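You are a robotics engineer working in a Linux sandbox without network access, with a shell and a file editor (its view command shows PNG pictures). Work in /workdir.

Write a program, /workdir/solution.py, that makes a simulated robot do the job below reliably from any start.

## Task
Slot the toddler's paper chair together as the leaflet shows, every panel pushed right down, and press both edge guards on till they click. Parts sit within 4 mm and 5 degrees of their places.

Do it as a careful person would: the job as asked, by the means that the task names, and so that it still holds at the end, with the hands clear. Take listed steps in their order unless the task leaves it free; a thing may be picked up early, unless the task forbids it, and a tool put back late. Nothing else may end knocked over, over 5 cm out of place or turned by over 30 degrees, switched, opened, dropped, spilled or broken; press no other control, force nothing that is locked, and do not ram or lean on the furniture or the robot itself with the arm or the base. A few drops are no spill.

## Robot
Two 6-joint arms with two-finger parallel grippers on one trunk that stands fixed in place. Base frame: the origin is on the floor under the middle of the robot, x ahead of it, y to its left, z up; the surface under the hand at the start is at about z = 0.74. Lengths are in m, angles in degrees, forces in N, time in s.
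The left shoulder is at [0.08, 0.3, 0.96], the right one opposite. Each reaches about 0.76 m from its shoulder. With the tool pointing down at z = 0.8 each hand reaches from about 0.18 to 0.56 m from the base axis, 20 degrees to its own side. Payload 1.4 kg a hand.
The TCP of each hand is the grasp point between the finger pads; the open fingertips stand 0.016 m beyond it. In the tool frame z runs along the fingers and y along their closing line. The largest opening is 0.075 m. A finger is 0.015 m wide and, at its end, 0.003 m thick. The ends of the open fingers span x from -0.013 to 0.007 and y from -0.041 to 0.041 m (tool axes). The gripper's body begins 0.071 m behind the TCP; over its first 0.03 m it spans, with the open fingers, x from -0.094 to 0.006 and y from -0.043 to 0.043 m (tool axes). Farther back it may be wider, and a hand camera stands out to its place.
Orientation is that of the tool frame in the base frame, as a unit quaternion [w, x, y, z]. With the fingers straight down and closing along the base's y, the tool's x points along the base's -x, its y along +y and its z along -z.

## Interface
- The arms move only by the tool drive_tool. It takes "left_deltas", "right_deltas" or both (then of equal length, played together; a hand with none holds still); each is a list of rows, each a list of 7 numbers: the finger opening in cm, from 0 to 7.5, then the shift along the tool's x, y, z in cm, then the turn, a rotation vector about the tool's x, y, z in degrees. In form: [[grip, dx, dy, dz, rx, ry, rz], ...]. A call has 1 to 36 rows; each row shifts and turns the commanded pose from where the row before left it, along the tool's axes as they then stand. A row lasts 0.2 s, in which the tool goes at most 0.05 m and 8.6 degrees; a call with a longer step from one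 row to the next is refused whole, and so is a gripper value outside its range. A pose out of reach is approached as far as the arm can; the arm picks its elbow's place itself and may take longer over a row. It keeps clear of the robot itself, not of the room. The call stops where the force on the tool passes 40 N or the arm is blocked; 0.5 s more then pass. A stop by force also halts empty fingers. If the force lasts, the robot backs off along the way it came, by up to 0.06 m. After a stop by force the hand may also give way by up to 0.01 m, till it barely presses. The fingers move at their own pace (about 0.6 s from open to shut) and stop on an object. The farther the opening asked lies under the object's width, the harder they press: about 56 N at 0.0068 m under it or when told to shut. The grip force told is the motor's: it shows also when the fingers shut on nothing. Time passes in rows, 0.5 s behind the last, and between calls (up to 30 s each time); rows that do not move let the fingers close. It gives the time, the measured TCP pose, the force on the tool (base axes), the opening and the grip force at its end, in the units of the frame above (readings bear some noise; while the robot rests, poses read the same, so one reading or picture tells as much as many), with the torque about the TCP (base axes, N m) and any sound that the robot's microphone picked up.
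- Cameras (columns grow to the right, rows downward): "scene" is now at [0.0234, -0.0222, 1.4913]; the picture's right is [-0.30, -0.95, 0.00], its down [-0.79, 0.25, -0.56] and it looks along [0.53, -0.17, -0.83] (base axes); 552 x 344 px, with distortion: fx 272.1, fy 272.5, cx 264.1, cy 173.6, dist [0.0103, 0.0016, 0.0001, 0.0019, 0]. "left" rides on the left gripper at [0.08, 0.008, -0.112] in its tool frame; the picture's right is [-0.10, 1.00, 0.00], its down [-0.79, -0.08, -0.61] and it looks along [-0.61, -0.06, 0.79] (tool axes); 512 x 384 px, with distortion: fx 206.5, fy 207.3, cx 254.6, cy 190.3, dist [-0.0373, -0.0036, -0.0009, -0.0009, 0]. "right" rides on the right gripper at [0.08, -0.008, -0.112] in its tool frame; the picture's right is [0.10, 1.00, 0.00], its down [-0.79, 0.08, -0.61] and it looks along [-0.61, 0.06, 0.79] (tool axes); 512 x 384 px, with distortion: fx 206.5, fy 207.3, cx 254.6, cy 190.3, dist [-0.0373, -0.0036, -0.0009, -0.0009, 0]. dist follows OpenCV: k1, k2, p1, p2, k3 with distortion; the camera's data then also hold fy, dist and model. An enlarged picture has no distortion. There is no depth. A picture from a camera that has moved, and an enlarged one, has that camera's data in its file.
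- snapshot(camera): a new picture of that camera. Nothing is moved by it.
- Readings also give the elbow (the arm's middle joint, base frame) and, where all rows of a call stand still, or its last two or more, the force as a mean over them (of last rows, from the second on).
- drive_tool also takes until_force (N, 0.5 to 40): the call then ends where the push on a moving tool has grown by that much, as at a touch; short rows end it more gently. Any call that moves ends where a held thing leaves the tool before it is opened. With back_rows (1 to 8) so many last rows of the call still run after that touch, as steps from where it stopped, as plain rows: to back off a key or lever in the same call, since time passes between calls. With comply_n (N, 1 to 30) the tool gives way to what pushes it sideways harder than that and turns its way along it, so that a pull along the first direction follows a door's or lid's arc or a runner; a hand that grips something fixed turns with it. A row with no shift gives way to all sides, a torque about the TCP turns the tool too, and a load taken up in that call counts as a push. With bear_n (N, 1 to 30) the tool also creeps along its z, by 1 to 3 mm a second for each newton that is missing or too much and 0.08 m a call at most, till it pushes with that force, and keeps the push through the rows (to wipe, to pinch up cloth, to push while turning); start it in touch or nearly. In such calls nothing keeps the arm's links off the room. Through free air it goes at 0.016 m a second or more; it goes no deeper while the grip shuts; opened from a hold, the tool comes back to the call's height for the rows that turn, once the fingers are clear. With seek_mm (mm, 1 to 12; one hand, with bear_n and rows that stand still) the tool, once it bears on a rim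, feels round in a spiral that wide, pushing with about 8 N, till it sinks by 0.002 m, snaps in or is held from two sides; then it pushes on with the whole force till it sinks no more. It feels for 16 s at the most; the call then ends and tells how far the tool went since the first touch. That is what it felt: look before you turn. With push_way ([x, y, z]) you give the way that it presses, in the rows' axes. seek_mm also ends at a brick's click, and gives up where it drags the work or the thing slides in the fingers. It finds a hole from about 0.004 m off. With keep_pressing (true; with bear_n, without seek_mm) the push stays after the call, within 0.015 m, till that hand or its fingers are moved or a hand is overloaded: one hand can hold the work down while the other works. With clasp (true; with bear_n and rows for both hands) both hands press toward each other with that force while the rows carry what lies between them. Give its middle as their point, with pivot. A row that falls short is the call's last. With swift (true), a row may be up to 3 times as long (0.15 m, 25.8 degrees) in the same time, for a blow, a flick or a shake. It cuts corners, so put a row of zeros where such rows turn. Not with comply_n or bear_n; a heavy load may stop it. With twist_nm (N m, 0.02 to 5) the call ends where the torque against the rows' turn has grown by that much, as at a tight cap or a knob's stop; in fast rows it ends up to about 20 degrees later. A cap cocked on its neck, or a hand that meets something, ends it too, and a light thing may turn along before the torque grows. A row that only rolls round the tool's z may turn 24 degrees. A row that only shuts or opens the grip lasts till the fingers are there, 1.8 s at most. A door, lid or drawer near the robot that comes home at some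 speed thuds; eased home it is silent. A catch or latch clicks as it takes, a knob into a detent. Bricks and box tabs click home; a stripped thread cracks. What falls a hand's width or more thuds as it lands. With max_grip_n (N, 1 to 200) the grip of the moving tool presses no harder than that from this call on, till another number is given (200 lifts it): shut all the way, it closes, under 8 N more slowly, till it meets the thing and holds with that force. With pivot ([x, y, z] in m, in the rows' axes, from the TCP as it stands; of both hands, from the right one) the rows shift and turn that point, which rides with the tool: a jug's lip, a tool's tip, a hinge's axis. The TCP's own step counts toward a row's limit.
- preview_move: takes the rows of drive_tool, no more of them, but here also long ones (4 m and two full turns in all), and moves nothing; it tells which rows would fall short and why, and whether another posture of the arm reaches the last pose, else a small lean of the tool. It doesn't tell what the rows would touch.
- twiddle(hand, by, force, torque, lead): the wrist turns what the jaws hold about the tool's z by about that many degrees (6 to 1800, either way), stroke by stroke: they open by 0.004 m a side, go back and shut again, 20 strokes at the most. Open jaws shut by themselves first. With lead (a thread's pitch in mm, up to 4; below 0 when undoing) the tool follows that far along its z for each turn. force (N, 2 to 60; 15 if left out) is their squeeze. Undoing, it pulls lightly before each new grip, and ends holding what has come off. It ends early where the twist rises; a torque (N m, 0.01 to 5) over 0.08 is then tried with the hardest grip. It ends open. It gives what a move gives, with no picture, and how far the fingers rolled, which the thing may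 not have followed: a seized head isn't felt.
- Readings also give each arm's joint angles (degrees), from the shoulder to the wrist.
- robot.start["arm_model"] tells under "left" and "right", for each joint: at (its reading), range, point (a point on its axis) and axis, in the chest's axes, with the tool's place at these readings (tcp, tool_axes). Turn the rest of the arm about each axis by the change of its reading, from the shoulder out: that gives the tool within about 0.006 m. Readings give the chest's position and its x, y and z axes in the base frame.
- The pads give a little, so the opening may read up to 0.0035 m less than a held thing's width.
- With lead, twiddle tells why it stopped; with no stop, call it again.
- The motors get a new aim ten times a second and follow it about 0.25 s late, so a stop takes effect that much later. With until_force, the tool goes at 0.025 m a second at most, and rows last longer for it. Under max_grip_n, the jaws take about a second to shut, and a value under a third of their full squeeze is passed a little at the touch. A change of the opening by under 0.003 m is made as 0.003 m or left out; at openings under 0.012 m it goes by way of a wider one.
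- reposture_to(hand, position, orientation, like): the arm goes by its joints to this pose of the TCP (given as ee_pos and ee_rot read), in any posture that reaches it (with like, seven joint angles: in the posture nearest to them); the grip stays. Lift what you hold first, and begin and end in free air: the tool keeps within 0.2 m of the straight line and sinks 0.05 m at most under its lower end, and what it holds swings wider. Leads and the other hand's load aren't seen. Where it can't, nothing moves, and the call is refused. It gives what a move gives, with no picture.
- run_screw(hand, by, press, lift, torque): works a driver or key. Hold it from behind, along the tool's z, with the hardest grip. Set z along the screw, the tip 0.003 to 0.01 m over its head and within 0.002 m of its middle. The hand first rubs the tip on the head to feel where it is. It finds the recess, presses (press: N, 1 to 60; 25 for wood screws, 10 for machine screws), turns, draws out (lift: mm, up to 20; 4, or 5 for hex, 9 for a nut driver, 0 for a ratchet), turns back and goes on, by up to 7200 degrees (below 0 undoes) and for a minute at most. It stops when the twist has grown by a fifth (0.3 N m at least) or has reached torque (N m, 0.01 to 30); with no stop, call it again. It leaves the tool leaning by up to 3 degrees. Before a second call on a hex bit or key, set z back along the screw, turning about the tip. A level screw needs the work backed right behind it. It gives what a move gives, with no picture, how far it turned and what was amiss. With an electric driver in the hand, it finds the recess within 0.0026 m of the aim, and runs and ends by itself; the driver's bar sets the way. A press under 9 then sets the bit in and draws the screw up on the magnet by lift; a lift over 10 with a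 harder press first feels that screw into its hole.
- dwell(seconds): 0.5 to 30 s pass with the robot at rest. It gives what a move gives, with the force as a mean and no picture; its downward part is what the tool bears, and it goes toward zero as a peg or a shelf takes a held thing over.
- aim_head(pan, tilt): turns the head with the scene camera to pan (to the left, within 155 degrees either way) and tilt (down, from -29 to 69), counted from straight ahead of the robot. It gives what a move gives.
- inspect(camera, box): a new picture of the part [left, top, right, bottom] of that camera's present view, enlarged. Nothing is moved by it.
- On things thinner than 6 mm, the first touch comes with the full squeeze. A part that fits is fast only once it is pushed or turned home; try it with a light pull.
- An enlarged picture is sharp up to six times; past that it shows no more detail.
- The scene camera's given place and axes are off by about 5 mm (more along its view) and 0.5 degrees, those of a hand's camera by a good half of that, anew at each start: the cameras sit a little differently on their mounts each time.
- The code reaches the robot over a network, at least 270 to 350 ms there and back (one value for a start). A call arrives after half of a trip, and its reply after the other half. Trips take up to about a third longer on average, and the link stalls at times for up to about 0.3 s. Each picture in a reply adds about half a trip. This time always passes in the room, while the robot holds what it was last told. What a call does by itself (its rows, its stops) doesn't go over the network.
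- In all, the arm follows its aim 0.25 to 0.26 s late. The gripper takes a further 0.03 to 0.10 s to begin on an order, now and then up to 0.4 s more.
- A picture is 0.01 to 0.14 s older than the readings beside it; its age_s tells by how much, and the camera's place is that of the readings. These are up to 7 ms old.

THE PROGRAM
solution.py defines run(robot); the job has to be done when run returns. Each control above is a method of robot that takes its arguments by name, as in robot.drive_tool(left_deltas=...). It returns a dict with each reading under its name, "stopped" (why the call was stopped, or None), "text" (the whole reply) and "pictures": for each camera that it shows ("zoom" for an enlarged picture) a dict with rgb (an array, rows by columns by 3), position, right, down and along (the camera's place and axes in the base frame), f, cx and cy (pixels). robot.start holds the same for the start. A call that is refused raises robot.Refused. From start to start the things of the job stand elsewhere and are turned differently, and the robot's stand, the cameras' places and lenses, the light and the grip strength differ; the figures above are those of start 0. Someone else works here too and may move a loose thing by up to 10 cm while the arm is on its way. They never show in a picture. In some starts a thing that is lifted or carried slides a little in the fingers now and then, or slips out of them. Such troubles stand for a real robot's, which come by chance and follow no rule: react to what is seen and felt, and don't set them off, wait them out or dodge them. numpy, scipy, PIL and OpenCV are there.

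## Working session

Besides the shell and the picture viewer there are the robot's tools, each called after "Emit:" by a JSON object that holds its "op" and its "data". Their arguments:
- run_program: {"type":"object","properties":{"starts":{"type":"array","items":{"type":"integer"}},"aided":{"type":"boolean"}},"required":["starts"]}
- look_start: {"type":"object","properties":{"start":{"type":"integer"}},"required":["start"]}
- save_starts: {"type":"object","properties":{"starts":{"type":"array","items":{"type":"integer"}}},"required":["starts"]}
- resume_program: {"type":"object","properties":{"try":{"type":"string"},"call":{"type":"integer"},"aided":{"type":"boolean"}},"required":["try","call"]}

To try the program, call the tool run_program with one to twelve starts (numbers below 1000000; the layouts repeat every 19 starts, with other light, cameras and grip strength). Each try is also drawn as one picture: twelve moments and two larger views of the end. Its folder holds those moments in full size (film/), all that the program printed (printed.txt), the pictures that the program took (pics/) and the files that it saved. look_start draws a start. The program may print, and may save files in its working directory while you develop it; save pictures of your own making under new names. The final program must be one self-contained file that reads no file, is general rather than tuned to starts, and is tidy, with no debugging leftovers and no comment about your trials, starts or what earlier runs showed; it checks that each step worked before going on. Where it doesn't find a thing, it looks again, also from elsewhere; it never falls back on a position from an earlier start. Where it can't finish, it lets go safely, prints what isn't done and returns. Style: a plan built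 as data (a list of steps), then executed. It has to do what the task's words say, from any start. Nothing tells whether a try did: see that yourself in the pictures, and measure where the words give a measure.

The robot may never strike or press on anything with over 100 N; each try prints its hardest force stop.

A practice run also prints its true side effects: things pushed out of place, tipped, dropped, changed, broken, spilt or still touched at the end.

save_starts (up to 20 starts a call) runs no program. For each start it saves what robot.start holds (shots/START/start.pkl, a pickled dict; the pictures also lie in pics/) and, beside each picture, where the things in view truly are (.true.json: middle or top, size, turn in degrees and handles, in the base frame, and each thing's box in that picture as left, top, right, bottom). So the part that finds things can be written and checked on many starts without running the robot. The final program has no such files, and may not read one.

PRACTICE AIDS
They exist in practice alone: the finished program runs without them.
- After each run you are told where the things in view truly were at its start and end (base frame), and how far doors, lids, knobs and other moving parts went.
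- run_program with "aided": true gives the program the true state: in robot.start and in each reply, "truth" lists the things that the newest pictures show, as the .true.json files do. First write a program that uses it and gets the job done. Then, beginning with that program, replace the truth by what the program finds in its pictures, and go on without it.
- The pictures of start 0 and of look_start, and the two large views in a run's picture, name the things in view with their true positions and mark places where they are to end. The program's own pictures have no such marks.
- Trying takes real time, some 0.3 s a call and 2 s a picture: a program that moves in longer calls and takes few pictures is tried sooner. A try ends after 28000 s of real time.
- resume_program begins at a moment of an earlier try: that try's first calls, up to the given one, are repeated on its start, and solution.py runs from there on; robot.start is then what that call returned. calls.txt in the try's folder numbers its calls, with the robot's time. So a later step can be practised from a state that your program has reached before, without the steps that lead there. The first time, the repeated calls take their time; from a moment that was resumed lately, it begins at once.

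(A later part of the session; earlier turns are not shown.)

```bash
cd /workdir/dev; cat src/40_arm.py src/50_hand.py
```

```text
# ---------------------------------------------------------------- arms

UPPER_ARM, FOREARM, WRIST = 0.264, 0.2523, 0.074
SHOULDER_OUT, ELBOW_BEND = 0.02, 13.76 * DEG
WRIST_TO_TCP = np.array([0.044, 0.0, 0.166])
JOINTS = [0, 1, 3, 4, 5, 6]
FINGER = [(15, 5, -9, 3), (5, 6, -16, 5), (-5, 6, -26, 8), (-15, 6, -35, 12), (-25, 6, -45, 15),
          (-35, 6, -55, 19), (-45, 7, -68, 23), (-55, 8, -90, 26), (-66, 8, -96, 26)]  # z, x, x, thickness


def hand_balls(opening):
    """Balls (x, y, z, radius) that fill the gripper; the fingers' come first."""
    balls = []
    for z, front, back, thick in FINGER:
        r = thick / 2
        for x in np.linspace(back + r, front - r, int((front - back) / max(thick, 9)) + 2):
            balls += [(x, s * (opening / MM / 2 + r), min(z, 15 - r), r) for s in (-1, 1)]
    balls += [(x, y, -83, 13) for x in (-83, -64, -44, -24, -5) for y in (-32, -11, 11, 32)]
    balls += [(-44, 0, z, 33) for z in (-115, -140, -166)] + [(-85, 0, -103, 16)]
    balls += [(x, 0, -119, 11) for x in (5, 25, 45, 65)] + [(86, 0, -115, 20)]
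    return np.array(balls) * MM


def hand_shape(opening):
    """The gripper as boxes, a little too large, to tell what it hides."""
    boxes = [((-100, 9), (-47, 47), (-97, -68)), ((-80, -10), (-34, 34), (-200, -97))]
    for (z0, *_), (z1, front, back, thick) in zip(FINGER, FINGER[1:]):
        half = opening / MM / 2
        boxes += [((back - 1, front + 1), sorted((s * (half - 1), s * (half + thick + 1))), (z1, z0 + 2)) for s in (-1, 1)]
    return Shape(boxes)


CAMERA_BOOM = Shape([((-10, 72), (-14, 14), (-127, -111)), ((70, 103), (-22, 22), (-132, -98))])
LINKS = [Shape([((-half, length / MM + 0.8 * half), (-half, half), (-half, half))])
         for length, half in ((UPPER_ARM, 62), (FOREARM, 48), (WRIST, 54))]


class Arm:
    """Kinematics of one arm, for many poses at once."""

    def __init__(self, start, side):
        model = start["arm_model"][side]
        self.side, self.sign = side, 1 if side == "left" else -1
        points = np.array(model["point"]) @ np.array(start["chest axes"]) + start["chest position"]
        self.base = np.r_[points[0, :2], points[1, 2]]
        self.limits = np.array(model["range"])[JOINTS] * DEG

    def forward(self, q):
        """Tool poses, and the places of shoulder, elbow, wrist and hand joints."""
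        q = np.atleast_2d(q)
        swing, tip = -self.sign * q[:, :1], q[:, 1:4].sum(1, keepdims=True)
        out = np.cos(swing) * X + np.sin(swing) * Y
        across = np.cross(Z, out)

        def way(angle):
            return np.sin(angle) * out + np.cos(angle) * Z

        shoulder = self.base + SHOULDER_OUT * out
        elbow = shoulder + UPPER_ARM * way(q[:, 1:2])
        wrist = elbow + FOREARM * way(q[:, 1:2] + q[:, 2:3] - ELBOW_BEND)
        hand = wrist + WRIST * way(tip)
        lean, roll = self.sign * (q[:, 4:5] - np.pi / 2), -self.sign * q[:, 5:]
        z = np.cos(lean) * way(tip) + np.sin(lean) * across
        plain = np.cross(across, way(tip))
        x = np.cos(roll) * plain + np.sin(roll) * np.cross(z, plain)
        T = np.tile(np.eye(4), (len(q), 1, 1))
        T[:, :3, :3] = np.stack([x, np.cross(z, x), z], axis=2)
        T[:, :3, 3] = hand + T[:, :3, :3] @ WRIST_TO_TCP
        return T, np.stack([shoulder, elbow, wrist, hand], axis=1)

    def solve(self, T):
        """Joint angles for tool poses, and the room left to the nearest limit (degrees, or mm of reach)."""
        T = np.reshape(T, (-1, 4, 4))
        x, z = T[:, :3, 0], T[:, :3, 2]
        hand = T[:, :3, 3] - T[:, :3, :3] @ WRIST_TO_TCP - self.base
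        out = unit(hand * [1, 1, 0])
        across = np.cross(Z, out)
        tip = np.arctan2((z * out).sum(1), z[:, 2]) % (2 * np.pi)
        link = np.sin(tip)[:, None] * out + np.cos(tip)[:, None] * Z
        plain = np.cross(across, link)
        wrist = hand - WRIST * link - SHOULDER_OUT * out
        reach = np.linalg.norm(wrist, axis=1)
        bend = np.arccos(np.clip((reach ** 2 - UPPER_ARM ** 2 - FOREARM ** 2) / (2 * UPPER_ARM * FOREARM), -1, 1))
        lift = (np.arctan2((wrist * out).sum(1), wrist[:, 2])
                - np.arctan2(FOREARM * np.sin(bend), UPPER_ARM + FOREARM * np.cos(bend)))
        q = np.c_[-self.sign * np.arctan2(out[:, 1], out[:, 0]), lift, bend + ELBOW_BEND, tip - lift - bend - ELBOW_BEND,
                  np.pi / 2 + self.sign * np.arcsin(np.clip((z * across).sum(1), -1, 1)),
                  -self.sign * np.arctan2((x * np.cross(z, plain)).sum(1), (x * plain).sum(1))]
        room = np.minimum(q - self.limits[:, 0], self.limits[:, 1] - q) / DEG - [0, 0, 0, 0, 8, 0]
        return q, np.minimum(room.min(1), (UPPER_ARM + FOREARM - reach) / MM / 2)

    def slopes(self, q):
        """How the tool shifts and turns, in its own axes, with each joint."""
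        poses = self.forward(q + np.vstack([np.zeros(6), 1e-4 * np.eye(6)]))[0]
        return np.array([twist(poses[0], T) for T in poses[1:]]).T / 1e-4

    def link_balls(self, joints):
        """Balls along the links, from the places of the joints."""
        rows = [(0, 0.0, 60), (0, 0.35, 50), (0, 0.7, 55), (1, 0.0, 65), (1, 0.25, 50), (1, 0.5, 40), (1, 0.75, 38),
                (2, 0.0, 42), (2, 0.6, 48)]
        return (np.stack([joints[:, k] * (1 - s) + joints[:, k + 1] * s for k, s, _ in rows], axis=1),
                np.array([r for *_, r in rows]) * MM)

    def link_bodies(self, q):
        """The links as boxes, to tell what they hide."""
        joints = self.forward(q)[1][0]
        across = unit(np.cross(Z, joints[0] - self.base))
        return [Body("link", link, pose(np.c_[unit(b - a), across, np.cross(unit(b - a), across)], a))
                for a, b, link in zip(joints, joints[1:], LINKS)]


def clearance(centres, radii, bodies, far=0.04):
    """For each set of balls (sets, balls, 3): its least distance from the bodies, up to far."""
    least = np.full(len(centres), far)
    low, high = centres.min((0, 1)) - radii.max() - far, centres.max((0, 1)) + radii.max() + far
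    for body in bodies:
        corners = body.corners()
        if (corners.min(0) > high).any() or (corners.max(0) < low).any():
            continue
        local = apply(inverse(body.T), centres)
        hull = body.shape.hull
        sets, balls = np.nonzero((np.maximum(hull[0] - local, local - hull[1]).max(2) < radii + far))
        if len(sets):
            near = local[sets, balls][:, None]
            outside = np.maximum(body.shape.boxes[:, 0] - near, near - body.shape.boxes[:, 1])
            apart = np.linalg.norm(outside.clip(0), axis=2) + outside.max(2).clip(None, 0)
            np.minimum.at(least, sets, apart.min(1) - radii[balls])
    return least


def overlap(body, others):
    """The share of a body that lies within the outer bounds of others."""
    points = apply(body.T, body.shape.inside)
    return sum(np.mean(((local > other.shape.hull[0]) & (local < other.shape.hull[1])).all(1))
               for other in others for local in [apply(inverse(other.T), points)])


def carried(T, balls):
    """Where balls that ride on the tool are at each of its poses."""
    return balls[:, :3] @ T[:, :3, :3].transpose(0, 2, 1) + T[:, None, :3, 3]


DOWNWARD = np.array([[-1.0, 0, 0], [0, 1, 0], [0, 0, -1]])


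def top_grip(at, tilt, spin=0.0):
    """A tool pose in a part's axes: fingers down and closing along y, tipped toward x, spun about the vertical."""
    return pose(Z * spin, at) @ pose(-Y * tilt) @ pose(DOWNWARD)


# ---------------------------------------------------------------- hands

PARKED = np.array([-65.0, 10, 85, 70, 90, 0]) * DEG
ROW_SHIFT, ROW_TURN = 0.046, 8.0 * DEG


class Trouble(Exception):
    """A step did not go as it should."""


class Offsets:
    """Learns from pictures how the true joints and tool differ from their readings."""

    TOOL = spread(3, 0.4)

    def __init__(self, arm):
        self.arm, self.seen = arm, []
        self.postures, self.weights, self.tool = np.zeros((0, 6)), np.zeros((0, 6)), np.eye(4)

    def likeness(self, q, ages):
        apart = ((q[:, None] - self.postures) ** 2).sum(2)
        return DEG ** 2 * (2.0 ** 2 + 0.7 ** 2 * np.exp(-apart / 1.5) + 0.25 ** 2 * np.exp(-apart / 0.3 - ages / 2))

    def joints(self, q):
        q = np.atleast_2d(q)
        return self.likeness(q, np.arange(len(self.postures))[::-1]) @ self.weights

    def true(self, q):
        """True tool poses and joint places at joint readings."""
        T, joints = self.arm.forward(q + self.joints(q))
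        return T @ self.tool, joints

    def reading(self, T):
        """The joint readings at which the tool truly has these poses, and the room left to the limits."""
        true, room = self.arm.solve(T @ inverse(self.tool))
        q = true - self.joints(true - self.joints(true))
        return q, np.minimum(room, self.arm.solve(self.arm.forward(q)[0])[1])

    def doubt(self, T):
        """From 0 to 1: how unlike all postures seen so far the one for this pose is."""
        return np.linalg.norm(self.postures - self.reading(T)[0], axis=1).min(initial=1.2) / 1.2

    def learn(self, q, T, sigma):
        self.seen = self.seen[-39:] + [(q, T, sigma, self.arm.slopes(q))]
        postures, poses, sigmas, slopes = (np.array(column) for column in zip(*self.seen))
        count = len(postures)
        self.postures, self.weights, self.tool = postures, np.zeros((count, 6)), np.eye(4)
        alike = self.likeness(postures, abs(np.arange(count)[:, None] - np.arange(count)))
        rows = slopes.reshape(-1, 6)
        gram = (rows @ rows.T * np.kron(alike, np.ones((6, 6))) + np.kron(np.ones((count, count)), np.diag(self.TOOL ** 2)))
        noise, pull = np.hypot(sigmas, spread(0.3, 0.08)).ravel() ** 2, np.zeros((count, 6))
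        for _ in range(3):
            guess = self.arm.forward(postures + alike @ self.weights)[0] @ self.tool
            left = np.ravel([twist(A, B) for A, B in zip(guess, poses)]) - noise * pull.ravel()
            pull += np.linalg.solve(gram + np.diag(noise), left).reshape(count, 6)
            self.weights = np.einsum("nij,ni->nj", slopes, pull)
            self.tool = moved(np.eye(4), self.TOOL ** 2 * pull.sum(0))


class Hand:
    def __init__(self, cell, side):
        self.cell, self.side, self.arm = cell, side, Arm(cell.reading, side)
        self.offsets = Offsets(self.arm)
        self.command, self.opening = self.read(), min(0.075, self.tells("opening"))
        self.load, self.hold = None, None
        picture = cell.reading["pictures"][side]
        self.camera = View(picture, inverse(self.command) @ camera_pose(picture))

    def tells(self, name):
        return self.cell.reading[f"{self.side}_{name}"]

    def read(self):
        w, *v = self.tells("ee_rot")
        return pose(Rotation.from_quat([*v, w]).as_matrix(), self.tells("ee_pos"))

    def joints(self):
        return self.arm.solve(self.read())[0][0]

    def where(self):
        return self.offsets.true(self.joints())[0][0]

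    def take(self, part, hold):
        self.load, self.hold, part.on = part, hold, self
        part.T = self.where() @ hold

    def bodies(self, q=None):
        """Gripper, camera and links at these joint readings, or where they are now."""
        q = self.joints() if q is None else q
        T = self.offsets.true(q)[0][0]
        return [Body("hand", hand_shape(self.tells("opening")), T), Body("camera", CAMERA_BOOM, T),
                *self.arm.link_bodies(q + self.offsets.joints(q))]

    # ------------------------------------------------------------ moving

    def rows(self, postures):
        """Rows that lead the command through these joint readings, none of them too long."""
        rows = []
        for T in self.arm.forward(postures)[0]:
            for count in range(int(max(np.linalg.norm(twist(self.command, T).reshape(2, 3), axis=1)
                                       / [0.049, 8.5 * DEG])) + 1, 0, -1):
                step = twist(self.command, T) / count
                self.command = moved(self.command, step)
                rows.append([self.opening * 100, *(step[:3] * 100).tolist(), *(step[3:] / DEG).tolist()])
        return rows

    def play(self, postures, **options):
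        """Moves through joint readings. Returns why the move was stopped, if it was."""
        start, rows = self.command, self.rows(postures)
        for first in range(0, len(rows), 36):
            reply = self.cell.call("drive_tool", **{self.side + "_deltas": rows[first:first + 36]}, **options)
            if "row's line" in (reply["stopped"] or ""):
                way = twist(start, self.command)
                self.command = moved(start, way * (twist(start, self.read())[:3] @ way[:3] / max(way[:3] @ way[:3], 1e-9)).clip(0, 1))
                return reply["stopped"]
            if reply["stopped"] or "now the measured" in reply["text"] or "out of reach" in reply["text"]:
                self.command = self.read()
                return reply["stopped"] or "out of reach"
        return None

    def aim(self):
        return self.arm.solve(self.command)[0][0]

    def grip(self, opening, **options):
        self.opening = float(opening)
        self.play(self.aim(), **options)
        return self.tells("opening")

    def straight(self, T, speed=0.1, **options):
        """Takes the tool along a line to a true pose."""
        start = self.offsets.true(self.aim())[0][0]
        way = twist(start, T)
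        count = int(max(np.linalg.norm(way[:3]) / speed * 5, np.linalg.norm(way[3:]) / ROW_TURN * 1.5)) + 1
        postures, room = self.offsets.reading(np.array([moved(start, way * k / count) for k in range(1, count + 1)]))
        if room.min() < -1:
            raise Trouble(f"the {self.side} arm cannot reach there")
        return self.play(postures, **options)

    def settle(self, T, within=1.0 * MM):
        """Makes up for the joints' friction till the readings put the tool at a true pose."""
        goal = self.offsets.reading(T)[0][0]
        for _ in range(4):
            off = twist(self.where(), T)
            if np.linalg.norm(off * [1, 1, 0.5, 0.1, 0.1, 0.1]) < within:
                break
            self.play(self.aim() + goal - self.joints())

    def paced(self, corners):
        """Joint readings along a path, one per row, slow at its ends."""
        fine = np.vstack([np.linspace(a, b, 40) for a, b in zip(corners, corners[1:])])
        T = self.arm.forward(fine)[0]
        turns = Rotation.from_matrix(T[:-1, :3, :3].transpose(0, 2, 1) @ T[1:, :3, :3]).magnitude()
        rows = np.max([np.linalg.norm(np.diff(T[:, :3, 3], axis=0), axis=1) / ROW_SHIFT, turns / ROW_TURN,
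                       abs(np.diff(fine, axis=0)).max(1) / (10 * DEG)], axis=0)
        gone = np.r_[0, np.cumsum(rows)]
        steps = np.r_[0.5, np.ones(int(gone[-1])), 0.5]
        marks = np.cumsum(steps) * gone[-1] / steps.sum()
        return np.array([np.interp(marks, gone, joint) for joint in fine.T]).T

    def travel(self, goal, opening=None):
        """Goes round everything to joint readings or to a true pose."""
        goal = goal if goal.ndim == 1 else self.offsets.reading(goal)[0][0]
        self.opening = self.opening if opening is None else opening
        stopped = self.play(self.paced(self.route(self.aim(), goal)))
        if stopped:
            raise Trouble(f"the {self.side} arm was stopped on its way: {stopped}")

    def park(self):
        if abs(self.aim() - PARKED).max() > 0.1:
            self.travel(PARKED)

    # ------------------------------------------------------------ keeping clear

    def room(self, q, obstacles, balls):
        """How far links, and balls that ride on the tool, keep from the obstacles at these joint readings."""
        T, joints = self.offsets.true(q)
        links, radii = self.arm.link_balls(joints)
        riding = carried(T, balls)
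        own = np.linalg.norm(riding[:, ::3, None] - links[:, None, :7], axis=3) - balls[::3, 3, None] - radii[:7]
        ahead = ((joints[:, 3] - joints[:, 0]) * unit(joints[:, 0] - self.arm.base)).sum(1)
        return np.min([clearance(riding, balls[:, 3], obstacles), clearance(links, radii, obstacles),
                       own.min((1, 2)) + 0.01, ahead - 0.07], axis=0)

    def ease(self, *stations):
        """For candidate tool poses at several stations, each given with an opening and its obstacles:
        the least room to limits (degrees) and obstacles (mm). The fingertips may come closer."""
        least = np.full(len(stations[0][0]), 12.0)
        for poses, opening, obstacles in stations:
            q, room = self.offsets.reading(poses)
            least, balls = np.minimum(least, room), hand_balls(opening)
            balls[balls[:, 2] > -0.03, 3] -= 10 * MM
            hopeful = np.flatnonzero(least > -3)
            for some in np.array_split(hopeful, len(hopeful) // 100 + 1) if len(hopeful) else ():
                least[some] = np.minimum(least[some], self.room(q[some], obstacles, balls) / MM)
        return least

    def route(self, start, goal):
        """Corners of a clear path between two joint readings, found by two trees that grow toward each other."""
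        obstacles = self.cell.obstacles(self)
        balls = hand_balls(max(self.opening, self.tells("opening")))
        if self.load:
            riding = self.load.shape.balls
            balls = np.vstack([balls, np.c_[apply(self.hold, riding[:, :3]), riding[:, 3]]])
        ends = np.array([start, goal])
        at_ends = self.room(ends, obstacles, balls) - 2 * MM
        random = np.random.default_rng(0)

        def reached(a, b):
            """The last clear posture on the way from a to b."""
            q = np.linspace(a, b, int(np.linalg.norm((b - a) * [1, 1, 1, 0.7, 0.6, 0.4]) / 0.04) + 2)
            needed = (at_ends + 0.03 * np.linalg.norm(q[:, None] - ends, axis=2)).min(1).clip(None, 0.03)
            for first in range(0, len(q), 10):
                blocked = self.room(q[first:first + 10], obstacles, balls) < needed[first:first + 10]
                if blocked.any():
                    return q[max(0, first + blocked.argmax() - 1)]
            return b

        def grow(tree, toward):
            path = min(tree, key=lambda p: np.linalg.norm(p[-1] - toward))
            end = reached(path[-1], toward)
            if end is toward or np.linalg.norm(end - path[-1]) > 0.05:
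                path = path + [end]
                tree.append(path)
            return path

        trees, target = [[[start]], [[goal]]], goal
        for turn in range(600):
            near = grow(trees[turn % 2], target)
            far = grow(trees[1 - turn % 2], near[-1])
            if far[-1] is near[-1]:
                break
            target = ends[random.integers(2)] + (goal - start) * random.uniform(-0.4, 0.4) + [0, -0.15, -0.1, 0.1, 0, 0]
            target += random.normal(size=6) * min(0.7, 0.15 + turn / 150)
            target = target.clip(*(self.arm.limits + np.outer([5, 55, 22, 5, 15, 5], [DEG, 0]) - [0, 6 * DEG]).T)
        else:
            raise Trouble(f"the {self.side} arm finds no clear way")
        path = (near + far[::-1])[::-1 if turn % 2 else 1]
        path = [start] + [b for a, b in zip(path, path[1:]) if b is not a]
        for _ in range(24):
            if len(path) < 3:
                break
            first, last = np.sort(random.choice(len(path) - 1, 2, replace=False))
            a, b = (path[k] + (path[k + 1] - path[k]) * s for k, s in zip((first, last), random.uniform(-0.5, 1.5, 2).clip(0, 1)))
            if reached(a, b) is b:
                path = path[:first + 1] + [a, b] + path[last + 1:]
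        return path
```

```bash
cd /workdir/dev; cat src/60_cell.py src/70_panels.py
```

```text
# ---------------------------------------------------------------- what stands where

TABLE_TOP = 0.74
HEAD_TILT = 53
ON_TABLE = spread([2, 2, 0.3], [0.05, 0.05, 0.4])
IN_HAND = spread([3, 2, 3], [0.6, 2.5, 0.6])
TABLE = Body("table", Shape([((-300, 1500), (-1500, 1500), (640, 740))]), np.eye(4))
TRUNK = Body("trunk", Shape([((-300, 170), (-450, 450), (640, 862)), ((-300, 10), (-70, 70), (640, 1600)),
                             ((-300, 80), (-110, 110), (1400, 1600))]), np.eye(4))
RACK = [("rear bar", BAR, 0, -119, "brown"), ("front bar", BAR, 0, -85, "brown"),  # panels in the stand's axes
        ("right rib", RIB, 40, -51, "brown"), ("middle rib", RIB, 40, -17, "brown"), ("left rib", RIB, 40, 17, "brown"),
        ("yellow slat", SLAT, 0, 51, "yellow"), ("green slat", SLAT, 0, 85, "green"), ("red slat", SLAT, 0, 119, "red")]


class Cell:
    """The robot and everything on its table."""

    def __init__(self, robot):
        self.robot, self.reading = robot, dict(robot.start)
        self.left, self.right = self.hands = Hand(self, "left"), Hand(self, "right")
        self.head_fix, self.wide = np.eye(4), None
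        self.frame = Body("frame", FRAME, shift(Z * TABLE_TOP))
        self.stand = Body("stand", STAND, shift(Z * TABLE_TOP), "grey")
        self.things = [self.frame, self.stand] + [
            Body(name, shape, self.stand.T @ shift([x * MM, y * MM, PLATE * MM - shape.hull[0, 2]]), colour, self.stand)
            for name, shape, x, y, colour in RACK]
        self.beyond = []

    def call(self, control, **arguments):
        try:
            reply = getattr(self.robot, control)(**arguments)
        except self.robot.Refused as refusal:
            raise Trouble(f"{control} was refused: {refusal}") from None
        self.reading.update(reply)
        for hand in self.hands:
            if hand.load:
                hand.load.T = hand.where() @ hand.hold
        return reply

    def named(self, name):
        return next(body for body in self.things if body.name == name)

    def waiting(self, name):
        """The parts of this name that are not in the chair yet."""
        return [body for body in self.things if body.name == name and body.on is not self.frame]

    def group(self, body):
        return [body] + [part for part in self.things if part.on is body]

    def other(self, hand):
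        return self.right if hand is self.left else self.left

    def fixtures(self, but=None):
        return [TABLE, TRUNK, *self.beyond, *(body for body in self.things if body is not but)]

    def obstacles(self, hand):
        return self.fixtures(hand.load) + self.other(hand).bodies()

    def make_way(self, hand):
        """Parks the other hand."""
        self.other(hand).park()

    # ------------------------------------------------------------ pictures

    def head_view(self, points=None):
        """The scene camera's picture, enlarged on these points if any are given."""
        if points is None:
            picture = self.call("snapshot", camera="scene")["pictures"]["scene"]
        else:
            picture = self.call("inspect", camera="scene", box=self.wide.box_round(points, 6))["pictures"]["zoom"]
        return View(picture, camera_pose(picture) @ self.head_fix, self.left.bodies() + self.right.bodies())

    def hand_view(self, hand, points=None):
        if points is None:
            picture = self.call("snapshot", camera=hand.side)["pictures"][hand.side]
        else:
            box = hand.camera.box_round(apply(inverse(hand.where()), points), 2.5)
            picture = self.call("inspect", camera=hand.side, box=box)["pictures"]["zoom"]
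        covers = hand.bodies()[:1] + self.other(hand).bodies()
        return View(picture, hand.where() @ inverse(hand.read()) @ camera_pose(picture), covers)

    def observe(self, hand, points, loose=(), detail=None):
        """Corrects the places of a hand, its load and the things around from new pictures, and returns these.

        The scene camera is enlarged on points, the hand's on detail. loose pairs parts with how far they may be off.
        """
        near = [self.hand_view(hand)] + ([] if detail is None else [self.hand_view(hand, detail)])
        views = near + [self.head_view(points)]
        standing = [b for b in self.things if b.on is not hand]
        tool = Body("tool", None, hand.where())
        held = [hand.load] if hand.load else []
        freedoms = [Freedom(self.group(b), b.T, ON_TABLE) for b in standing if not b.on]
        for freedom in freedoms[:2]:
            if agreement(views[-1:], freedom.members, self.things)[1] > 100:
                if match(freedom, views[-1:], freedom.members, self.things, (0.9, 4), 0.68) < 0.55:
                    raise Trouble(f"the {freedom.members[0].name} is not where it was")
        doubt = hand.offsets.doubt(tool.T)
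        freedoms.append(Freedom([tool, *near, *(v.covers[0] for v in near), *held], tool.T, spread(3 + 5 * doubt, 0.9 + 1.4 * doubt)))
        match(freedoms[-1], near, standing, held, (1, 1.6, 2.6), 0.66)
        singles = [Freedom([part], part.T, sigma) for part, sigma in loose]
        for single in singles:
            match(single, views, single.members, self.things, (1, 2.5), 0.66)
        for part in held:
            singles.append(Freedom([part], tool.T, IN_HAND))
            plain = agreement(views[-1:], held, self.things)[1] > 45
            match(singles[-1], views, held, self.things, (0.4, 1, 2.5) if plain else (0.1, 1, 2.5), 0.8 if plain else 0.5)
        sigmas = refine(freedoms + singles, views, self.things, reaches=(3, 3, 2, 2, 2, 2))
        share, count = agreement(near, standing, self.things)
        if share < 0.52 or count < 20:
            raise Trouble(f"the {hand.side} hand's camera does not show what it should")
        hand.offsets.learn(hand.joints(), tool.T, sigmas[len(freedoms) - 1])
        for holder in self.hands:
            if holder.load:
                holder.hold = inverse(holder.where()) @ holder.load.T
        return views

    # ------------------------------------------------------------ finding things

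    def find(self, body, xs, ys, yaws):
        """Finds the frame or the stand, with all that is slotted into it."""
        group = self.group(body)
        for T in sweep(self.wide, group, xs, ys, yaws * DEG):
            motion = T @ inverse(body.T)
            for member in group:
                member.T = motion @ member.T
            view = self.head_view(np.vstack([member.corners() for member in group]))
            freedom = Freedom(group, body.T, spread([6, 6, 0.1], [0.01, 0.01, 1.5]))
            search(freedom, [view], group)
            camera = Freedom([view], view.T, spread([4, 4, 7], 0.4) * (0.1 if self.beyond else 1))
            before = view.T
            refine([freedom, camera], [view], group)
            if agreement([view], group, group)[0] > 0.55:
                view.T = before
                return view
        raise Trouble(f"the {body.name} is not found")

    def find_furniture(self):
        """Finds frame and stand, and levels the scene camera by them."""
        views = [self.find(self.frame, np.arange(0.28, 0.7, 0.008), np.arange(-0.28, 0.3, 0.008), np.arange(-42, 43, 3))]
        views.append(self.find(self.stand, np.arange(0.26, 0.7, 0.01), self.frame.T[1, 3] + np.arange(0.22, 0.5, 0.006),
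                               np.arange(-27, 28, 3)))
        before = views[0].T
        freedoms = [Freedom(self.group(b), b.T, spread([8, 8, 0.1], [0.01, 0.01, 1.5])) for b in (self.frame, self.stand)]
        freedoms.append(Freedom(views, before, spread([4, 4, 7], 0.4) * (0.1 if self.beyond else 1)))
        refine(freedoms, views, self.group(self.frame) + self.group(self.stand), reaches=(7, 6, 5, 4, 3, 2, 2, 2))
        self.head_fix = self.head_fix @ inverse(before) @ views[0].T
        self.wide.T = self.wide.T @ inverse(before) @ views[0].T

    def find_channels(self, count):
        """Finds the channels that still lie to the right of the frame."""
        probe = Body("channel", CHANNEL, shift(Z * (TABLE_TOP + PLATE * MM - CHANNEL.hull[0, 2])))
        top = np.array(list(itertools.product(np.linspace(-135, 135, 10), (-15, 0, 15), [26.5]))) * MM
        places = sweep(self.wide, [probe], np.arange(0.24, 0.7, 0.008), np.arange(-0.75, self.frame.T[1, 3] - 0.1, 0.005),
                       np.arange(-45, 46, 3) * DEG, self.things, count + 8, top)
        found = []
        for T in places:
            channel = Body("channel", CHANNEL, T)
            if len(found) == count or overlap(channel, found) > 0.3:
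                continue
            view = self.head_view(channel.corners())
            freedom = Freedom([channel], T @ shift(Z * CHANNEL.hull[1, 2]), spread([6, 5, 2], [5, 0.4, 2]))
            search(freedom, [view], [channel], self.things + found, 900)
            refine([freedom], [view], [channel], self.things + found)
            if overlap(channel, found) < 0.05 and agreement([view], [channel], self.things + found)[0] > 0.6:
                found.append(channel)
        if len(found) < count:
            raise Trouble("a channel is not found")
        self.things += found

    def survey(self):
        """With both arms parked: finds everything that is not in a hand."""
        self.wide = self.head_view()
        self.things = [b for b in self.things if b.on or b in (self.frame, self.stand)]
        self.find_furniture()
        missing = len(CHANNEL_X) - sum(b.shape is CHANNEL for b in self.things)
        if missing:
            self.find_channels(missing)
        if not self.beyond:
            self.beyond = self.unknown_ground()

    def unknown_ground(self):
        """Boxes that keep the arms from whatever else stands behind the channels or left of the stand."""
        back = max(b.corners()[:, 0].max() for b in self.things if b.shape is CHANNEL) / MM + 30
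        side, left = (f(b.corners()[:, 1]) / MM for f, b in ((np.min, self.frame), (np.max, self.stand)))
        return [Body("beyond", Shape([box]), np.eye(4)) for box in (((back, 1200), (-900, side - 30), (740, 1010)),
                                                                  ((100, 1200), (left + 50, 1200), (740, 870)))]

    def begin(self):
        """Raises both hands, swings them out of the scene camera's way and looks at the table."""
        rows = {}
        for hand in self.hands:
            raised = hand.arm.solve(shift(Z * 0.12) @ hand.command)[0][0]
            rows[hand.side + "_deltas"] = hand.rows(hand.paced([hand.aim(), raised, PARKED]))
        length = max(map(len, rows.values()))
        self.call("drive_tool", **{k: r + [[r[-1][0], 0, 0, 0, 0, 0, 0]] * (length - len(r)) for k, r in rows.items()})
        self.call("aim_head", pan=0, tilt=HEAD_TILT)
        self.survey()


# ---------------------------------------------------------------- slotting parts in from above

HALF_TURN = pose(Z * np.pi)
PANEL_SPREAD = spread([3, 1, 0.5], [1.5, 0.3, 0.4])
SEATED_SPREAD = spread([1.2, 0.8, 5], [1.0, 1.5, 0.3])


class Kind:
    """How a kind of part is taken from above and slotted in (mm)."""

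    def __init__(self, side, width, opening, depth, spots, stroke, release=0, grip=200, loose=PANEL_SPREAD):
        self.side, self.spots, self.grip, self.loose = side, spots, grip, loose
        self.width, self.opening, self.depth, self.stroke, self.release = (v * MM for v in (width, opening, depth, stroke, release))


KINDS = {BAR: Kind("left", 6, 26, 8, (-90, -76, -44, -30, -16, 16, 30, 44, 76, 90), 90),
         RIB: Kind("left", 6, 26, 8, (-75, -25, 25, 75), 70),
         SLAT: Kind("left", 6, 26, 6, range(-120, 121, 15), 45),
         FRAME: Kind("left", 6, 26, 8, (-58.5, -8.5), 0, loose=ON_TABLE),
         CHANNEL: Kind("right", 48, 63, -3, range(-120, 121, 15), 47, 15, 30, spread([4, 3, 1.5], [3, 0.4, 1.5]))}


def raised(T, height):
    return shift(Z * height) @ T


def upright(part):
    """A part's pose if it were stood up straight about the middle of its top."""
    top = Z * part.shape.hull[1, 2]
    return pose(np.cross(part.T[:3, 1], part.T[:3, 1] * [1, 1, 0]), apply(part.T, top)) @ pose(part.T[:3, :3]) @ shift(-top)


def top_grips(shape):
    """Candidate tool poses on a part's top edge, and what each costs."""
    kind = KINDS[shape]
    options = list(itertools.product(kind.spots, range(-35, 61, 5), (0, 180)))
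    grips = np.array([top_grip([0, 0, 0], tilt * DEG, spin * DEG) for _, tilt, spin in options])
    grips[:, :3, 3] = [(spot * MM, 0, shape.hull[1, 2] - kind.depth) for spot, *_ in options]
    balls = hand_balls(kind.width)
    balls = balls[balls[:, 2] < -0.07]
    free = clearance(carried(grips, balls), balls[:, 3], [Body("part", shape, np.eye(4))]) > 4 * MM
    return grips[free], np.array([abs(spot) / 40 + abs(tilt) / 25 for spot, tilt, _ in options])[free]


def plan_top_grip(cell, part, place, frame=None):
    """The best grip for taking a part and slotting it in: its ease, the tool's pose on the part, the part's place."""
    kind = KINDS[part.shape]
    hand = getattr(cell, kind.side)
    obstacles, (grips, costs) = cell.fixtures(part), top_grips(part.shape)
    poses = upright(part) @ grips
    taking = hand.ease((poses, kind.opening, obstacles), (raised(poses, 0.1), kind.opening, []))
    grips, costs, taking = grips[taking > -3], costs[taking > -3], taking[taking > -3]
    best = [(-99, -99, None, None)]
    for way in (place, place @ HALF_TURN) if len(grips) else ():
        poses = cell.frame.T @ way @ grips
        ease = np.minimum(taking, hand.ease((raised(poses, kind.release), kind.width + 0.012, obstacles),
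                                            (raised(poses, kind.stroke + 0.015), kind.width, obstacles)))
        k = (ease - costs * (ease > 4) * 0.7 - 4 * (ease <= 4)).argmax()
        best.append((ease[k] - 0.7 * costs[k], ease[k], grips[k], way))
    return max(best, key=lambda option: option[0])[1:]


def get_bearings(cell, hand, over):
    """Before a hand's first job: looks down on things from high above, to learn how far its readings are off."""
    if not hand.offsets.seen:
        middle = over.T[:3, 3]
        hand.travel(top_grip([min(middle[0], 0.46), middle[1], 0.97], 0))
        cell.observe(hand, over.corners())


def close_in(cell, hand, goal, points, loose=(), within=3 * MM, detail=lambda: None):
    """Looks and corrects till the tool truly stands at the pose that goal() gives."""
    for _ in range(4):
        views = cell.observe(hand, points(), loose, detail())
        for part in [part for part, _ in loose] + ([hand.load] if hand.load else []):
            share, count = agreement(views, [part], cell.things)
            if share < 0.5 or count < 8:
                raise Trouble(f"the {part.name} is not where it was")
        off = np.linalg.norm(twist(hand.where(), goal()) * [1, 1, 1, 0.14, 0.14, 0.14])
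        if off > within:
            hand.straight(goal())
        hand.settle(goal(), within / 3)
        if off < 2 * within:
            return
    raise Trouble(f"the {hand.side} hand does not come to rest in its place")


def grasp_from_above(cell, hand, part, grip):
    """Closes a hand on a part's top edge, and returns the part's pose in the tool."""
    kind = KINDS[part.shape]

    def above(height):
        return raised(upright(part) @ grip, height)

    hand.travel(above(0.05 + 0.025 * hand.offsets.doubt(above(0))), kind.opening)
    close_in(cell, hand, lambda: above(0.04), part.corners, [(part, kind.loose)], 6 * MM)
    if hand.straight(above(0), until_force=14):
        raise Trouble(f"the fingers met something on their way down to the {part.name}")
    hand.settle(above(0), 2 * MM)
    hold = inverse(hand.where()) @ upright(part)
    if abs(hand.grip(0, max_grip_n=kind.grip) - kind.width + MM) > 3 * MM:
        hand.grip(kind.opening)
        raise Trouble(f"the fingers did not close on the {part.name}")
    return centred(hold)


def take_from_above(cell, hand, part, grip):
    hand.take(part, grasp_from_above(cell, hand, part, grip))
    hand.straight(raised(hand.where(), 0.1), 0.15)
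    cell.observe(hand, part.corners())


def centred(hold):
    """A part's pose in the tool once the fingers have squared it between them."""
    across = hold[:3, abs(hold[1, :3]).argmax()]
    hold = pose(np.cross(across, Y * np.sign(across[1]))) @ hold
    return shift(-Y * hold[1, 3]) @ hold


def let_go(hand, on, by=0.012):
    part = hand.load
    hand.load, part.on = None, on
    hand.grip(min(0.075, hand.tells("opening") + by))


def lower_in(cell, hand, place, stroke, release, force=12):
    """Lowers the held part into its slots, till it meets their ends or is release above them.

    Where it catches on a rim, it is lifted a little and tried beside that spot. Returns its height.
    """
    part, beside = hand.load, np.zeros(3)

    def above(height):
        return raised(cell.frame.T @ place @ shift(beside) @ inverse(hand.hold), height)

    def height():
        return (part.T - cell.frame.T @ place)[2, 3]

    hand.travel(shift(-cell.frame.T[:3, 0] * 0.01) @ above(stroke + 0.025 + 0.02 * hand.offsets.doubt(above(stroke))))
    close_in(cell, hand, lambda: above(stroke + 0.008), lambda: around(cell, part))
    nudges = [iter((0, 4, -4, 8, -8)), iter((0, 3, -3, 6, -6))]
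    while True:
        stopped = hand.straight(above(release or -0.025), until_force=force)
        print("   lowered", bool(stopped), (twist(cell.frame.T @ place, part.T) * [1e3, 1e3, 1e3, 57, 57, 57]).round(1), hand.tells("contact_force"))
        if height() < max(release + 0.004, 0.01):
            return height()
        axis = int(height() > stroke - 0.012)
        nudge, clear = next(nudges[axis], None), height() + 0.008
        hand.straight(above(clear if nudge is not None else stroke + 0.025))
        if nudge is None:
            raise Trouble(f"the {part.name} does not go into its slots")
        if not nudge:
            cell.observe(hand, around(cell, part))
        beside[axis] = nudge * MM
        hand.straight(above(clear))
        hand.settle(above(clear))


def look_at_seat(cell, hand, part, place):
    """Looks how far a part that was let go stands off its place, at its worst corner."""
    part.T = cell.frame.T @ place
    views = cell.observe(hand, around(cell, part))
    share = match(Freedom([part], part.T, SEATED_SPREAD), views, [part], cell.things, (0.3, 1, 3), 0.8)
    print("   seated", round(share, 2), (twist(cell.frame.T @ place, part.T) * [1e3, 1e3, 1e3, 57, 57, 57]).round(1))
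    if share < 0.5:
        raise Trouble(f"the {part.name} is not in its place")
    return abs(part.corners() - apply(cell.frame.T @ place, part.shape.corners))[:, 2].max()


def slot_in(cell, parts, place):
    """Takes the handiest of these cross bars, ribs or channels and lowers it into its slots."""
    kind = KINDS[parts[0].shape]
    hand = getattr(cell, kind.side)
    if hand.load:
        part, way = hand.load, max((place, place @ HALF_TURN),
                                   key=lambda way: hand.offsets.reading(cell.frame.T @ way @ inverse(hand.hold))[1][0])
    else:
        cell.make_way(hand)
        get_bearings(cell, hand, parts[0].on or parts[len(parts) // 2])
        (ease, grip, way), part = max(((plan_top_grip(cell, part, place), part) for part in parts),
                                      key=lambda option: min(option[0][0], 10) + option[1].T[1, 3])
        if ease < 0:
            raise Trouble(f"the {part.name} cannot be reached")
        print("   grip", round(ease), round(grip[0, 3] / MM), round(np.arcsin(grip[0, 2]) / DEG))
        take_from_above(cell, hand, part, grip)
    height = lower_in(cell, hand, way, kind.stroke, kind.release)
    let_go(hand, cell.frame)
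    part.T = cell.frame.T @ way
    hand.straight(raised(hand.where(), 0.05))
    if height > 3 * MM:
        look_at_seat(cell, hand, part, way)


def around(cell, part):
    """Points that the scene camera should take in to show a part and the chair under it."""
    seat = list(itertools.product((-0.148, 0.148), (-0.125, 0.125), [SEAT * MM - 0.04]))
    return np.vstack([part.corners(), apply(cell.frame.T, seat)])


def in_chair(x, y, z, turn=0):
    return pose(Z * turn * DEG, np.array([x, y, z]) * MM)
```

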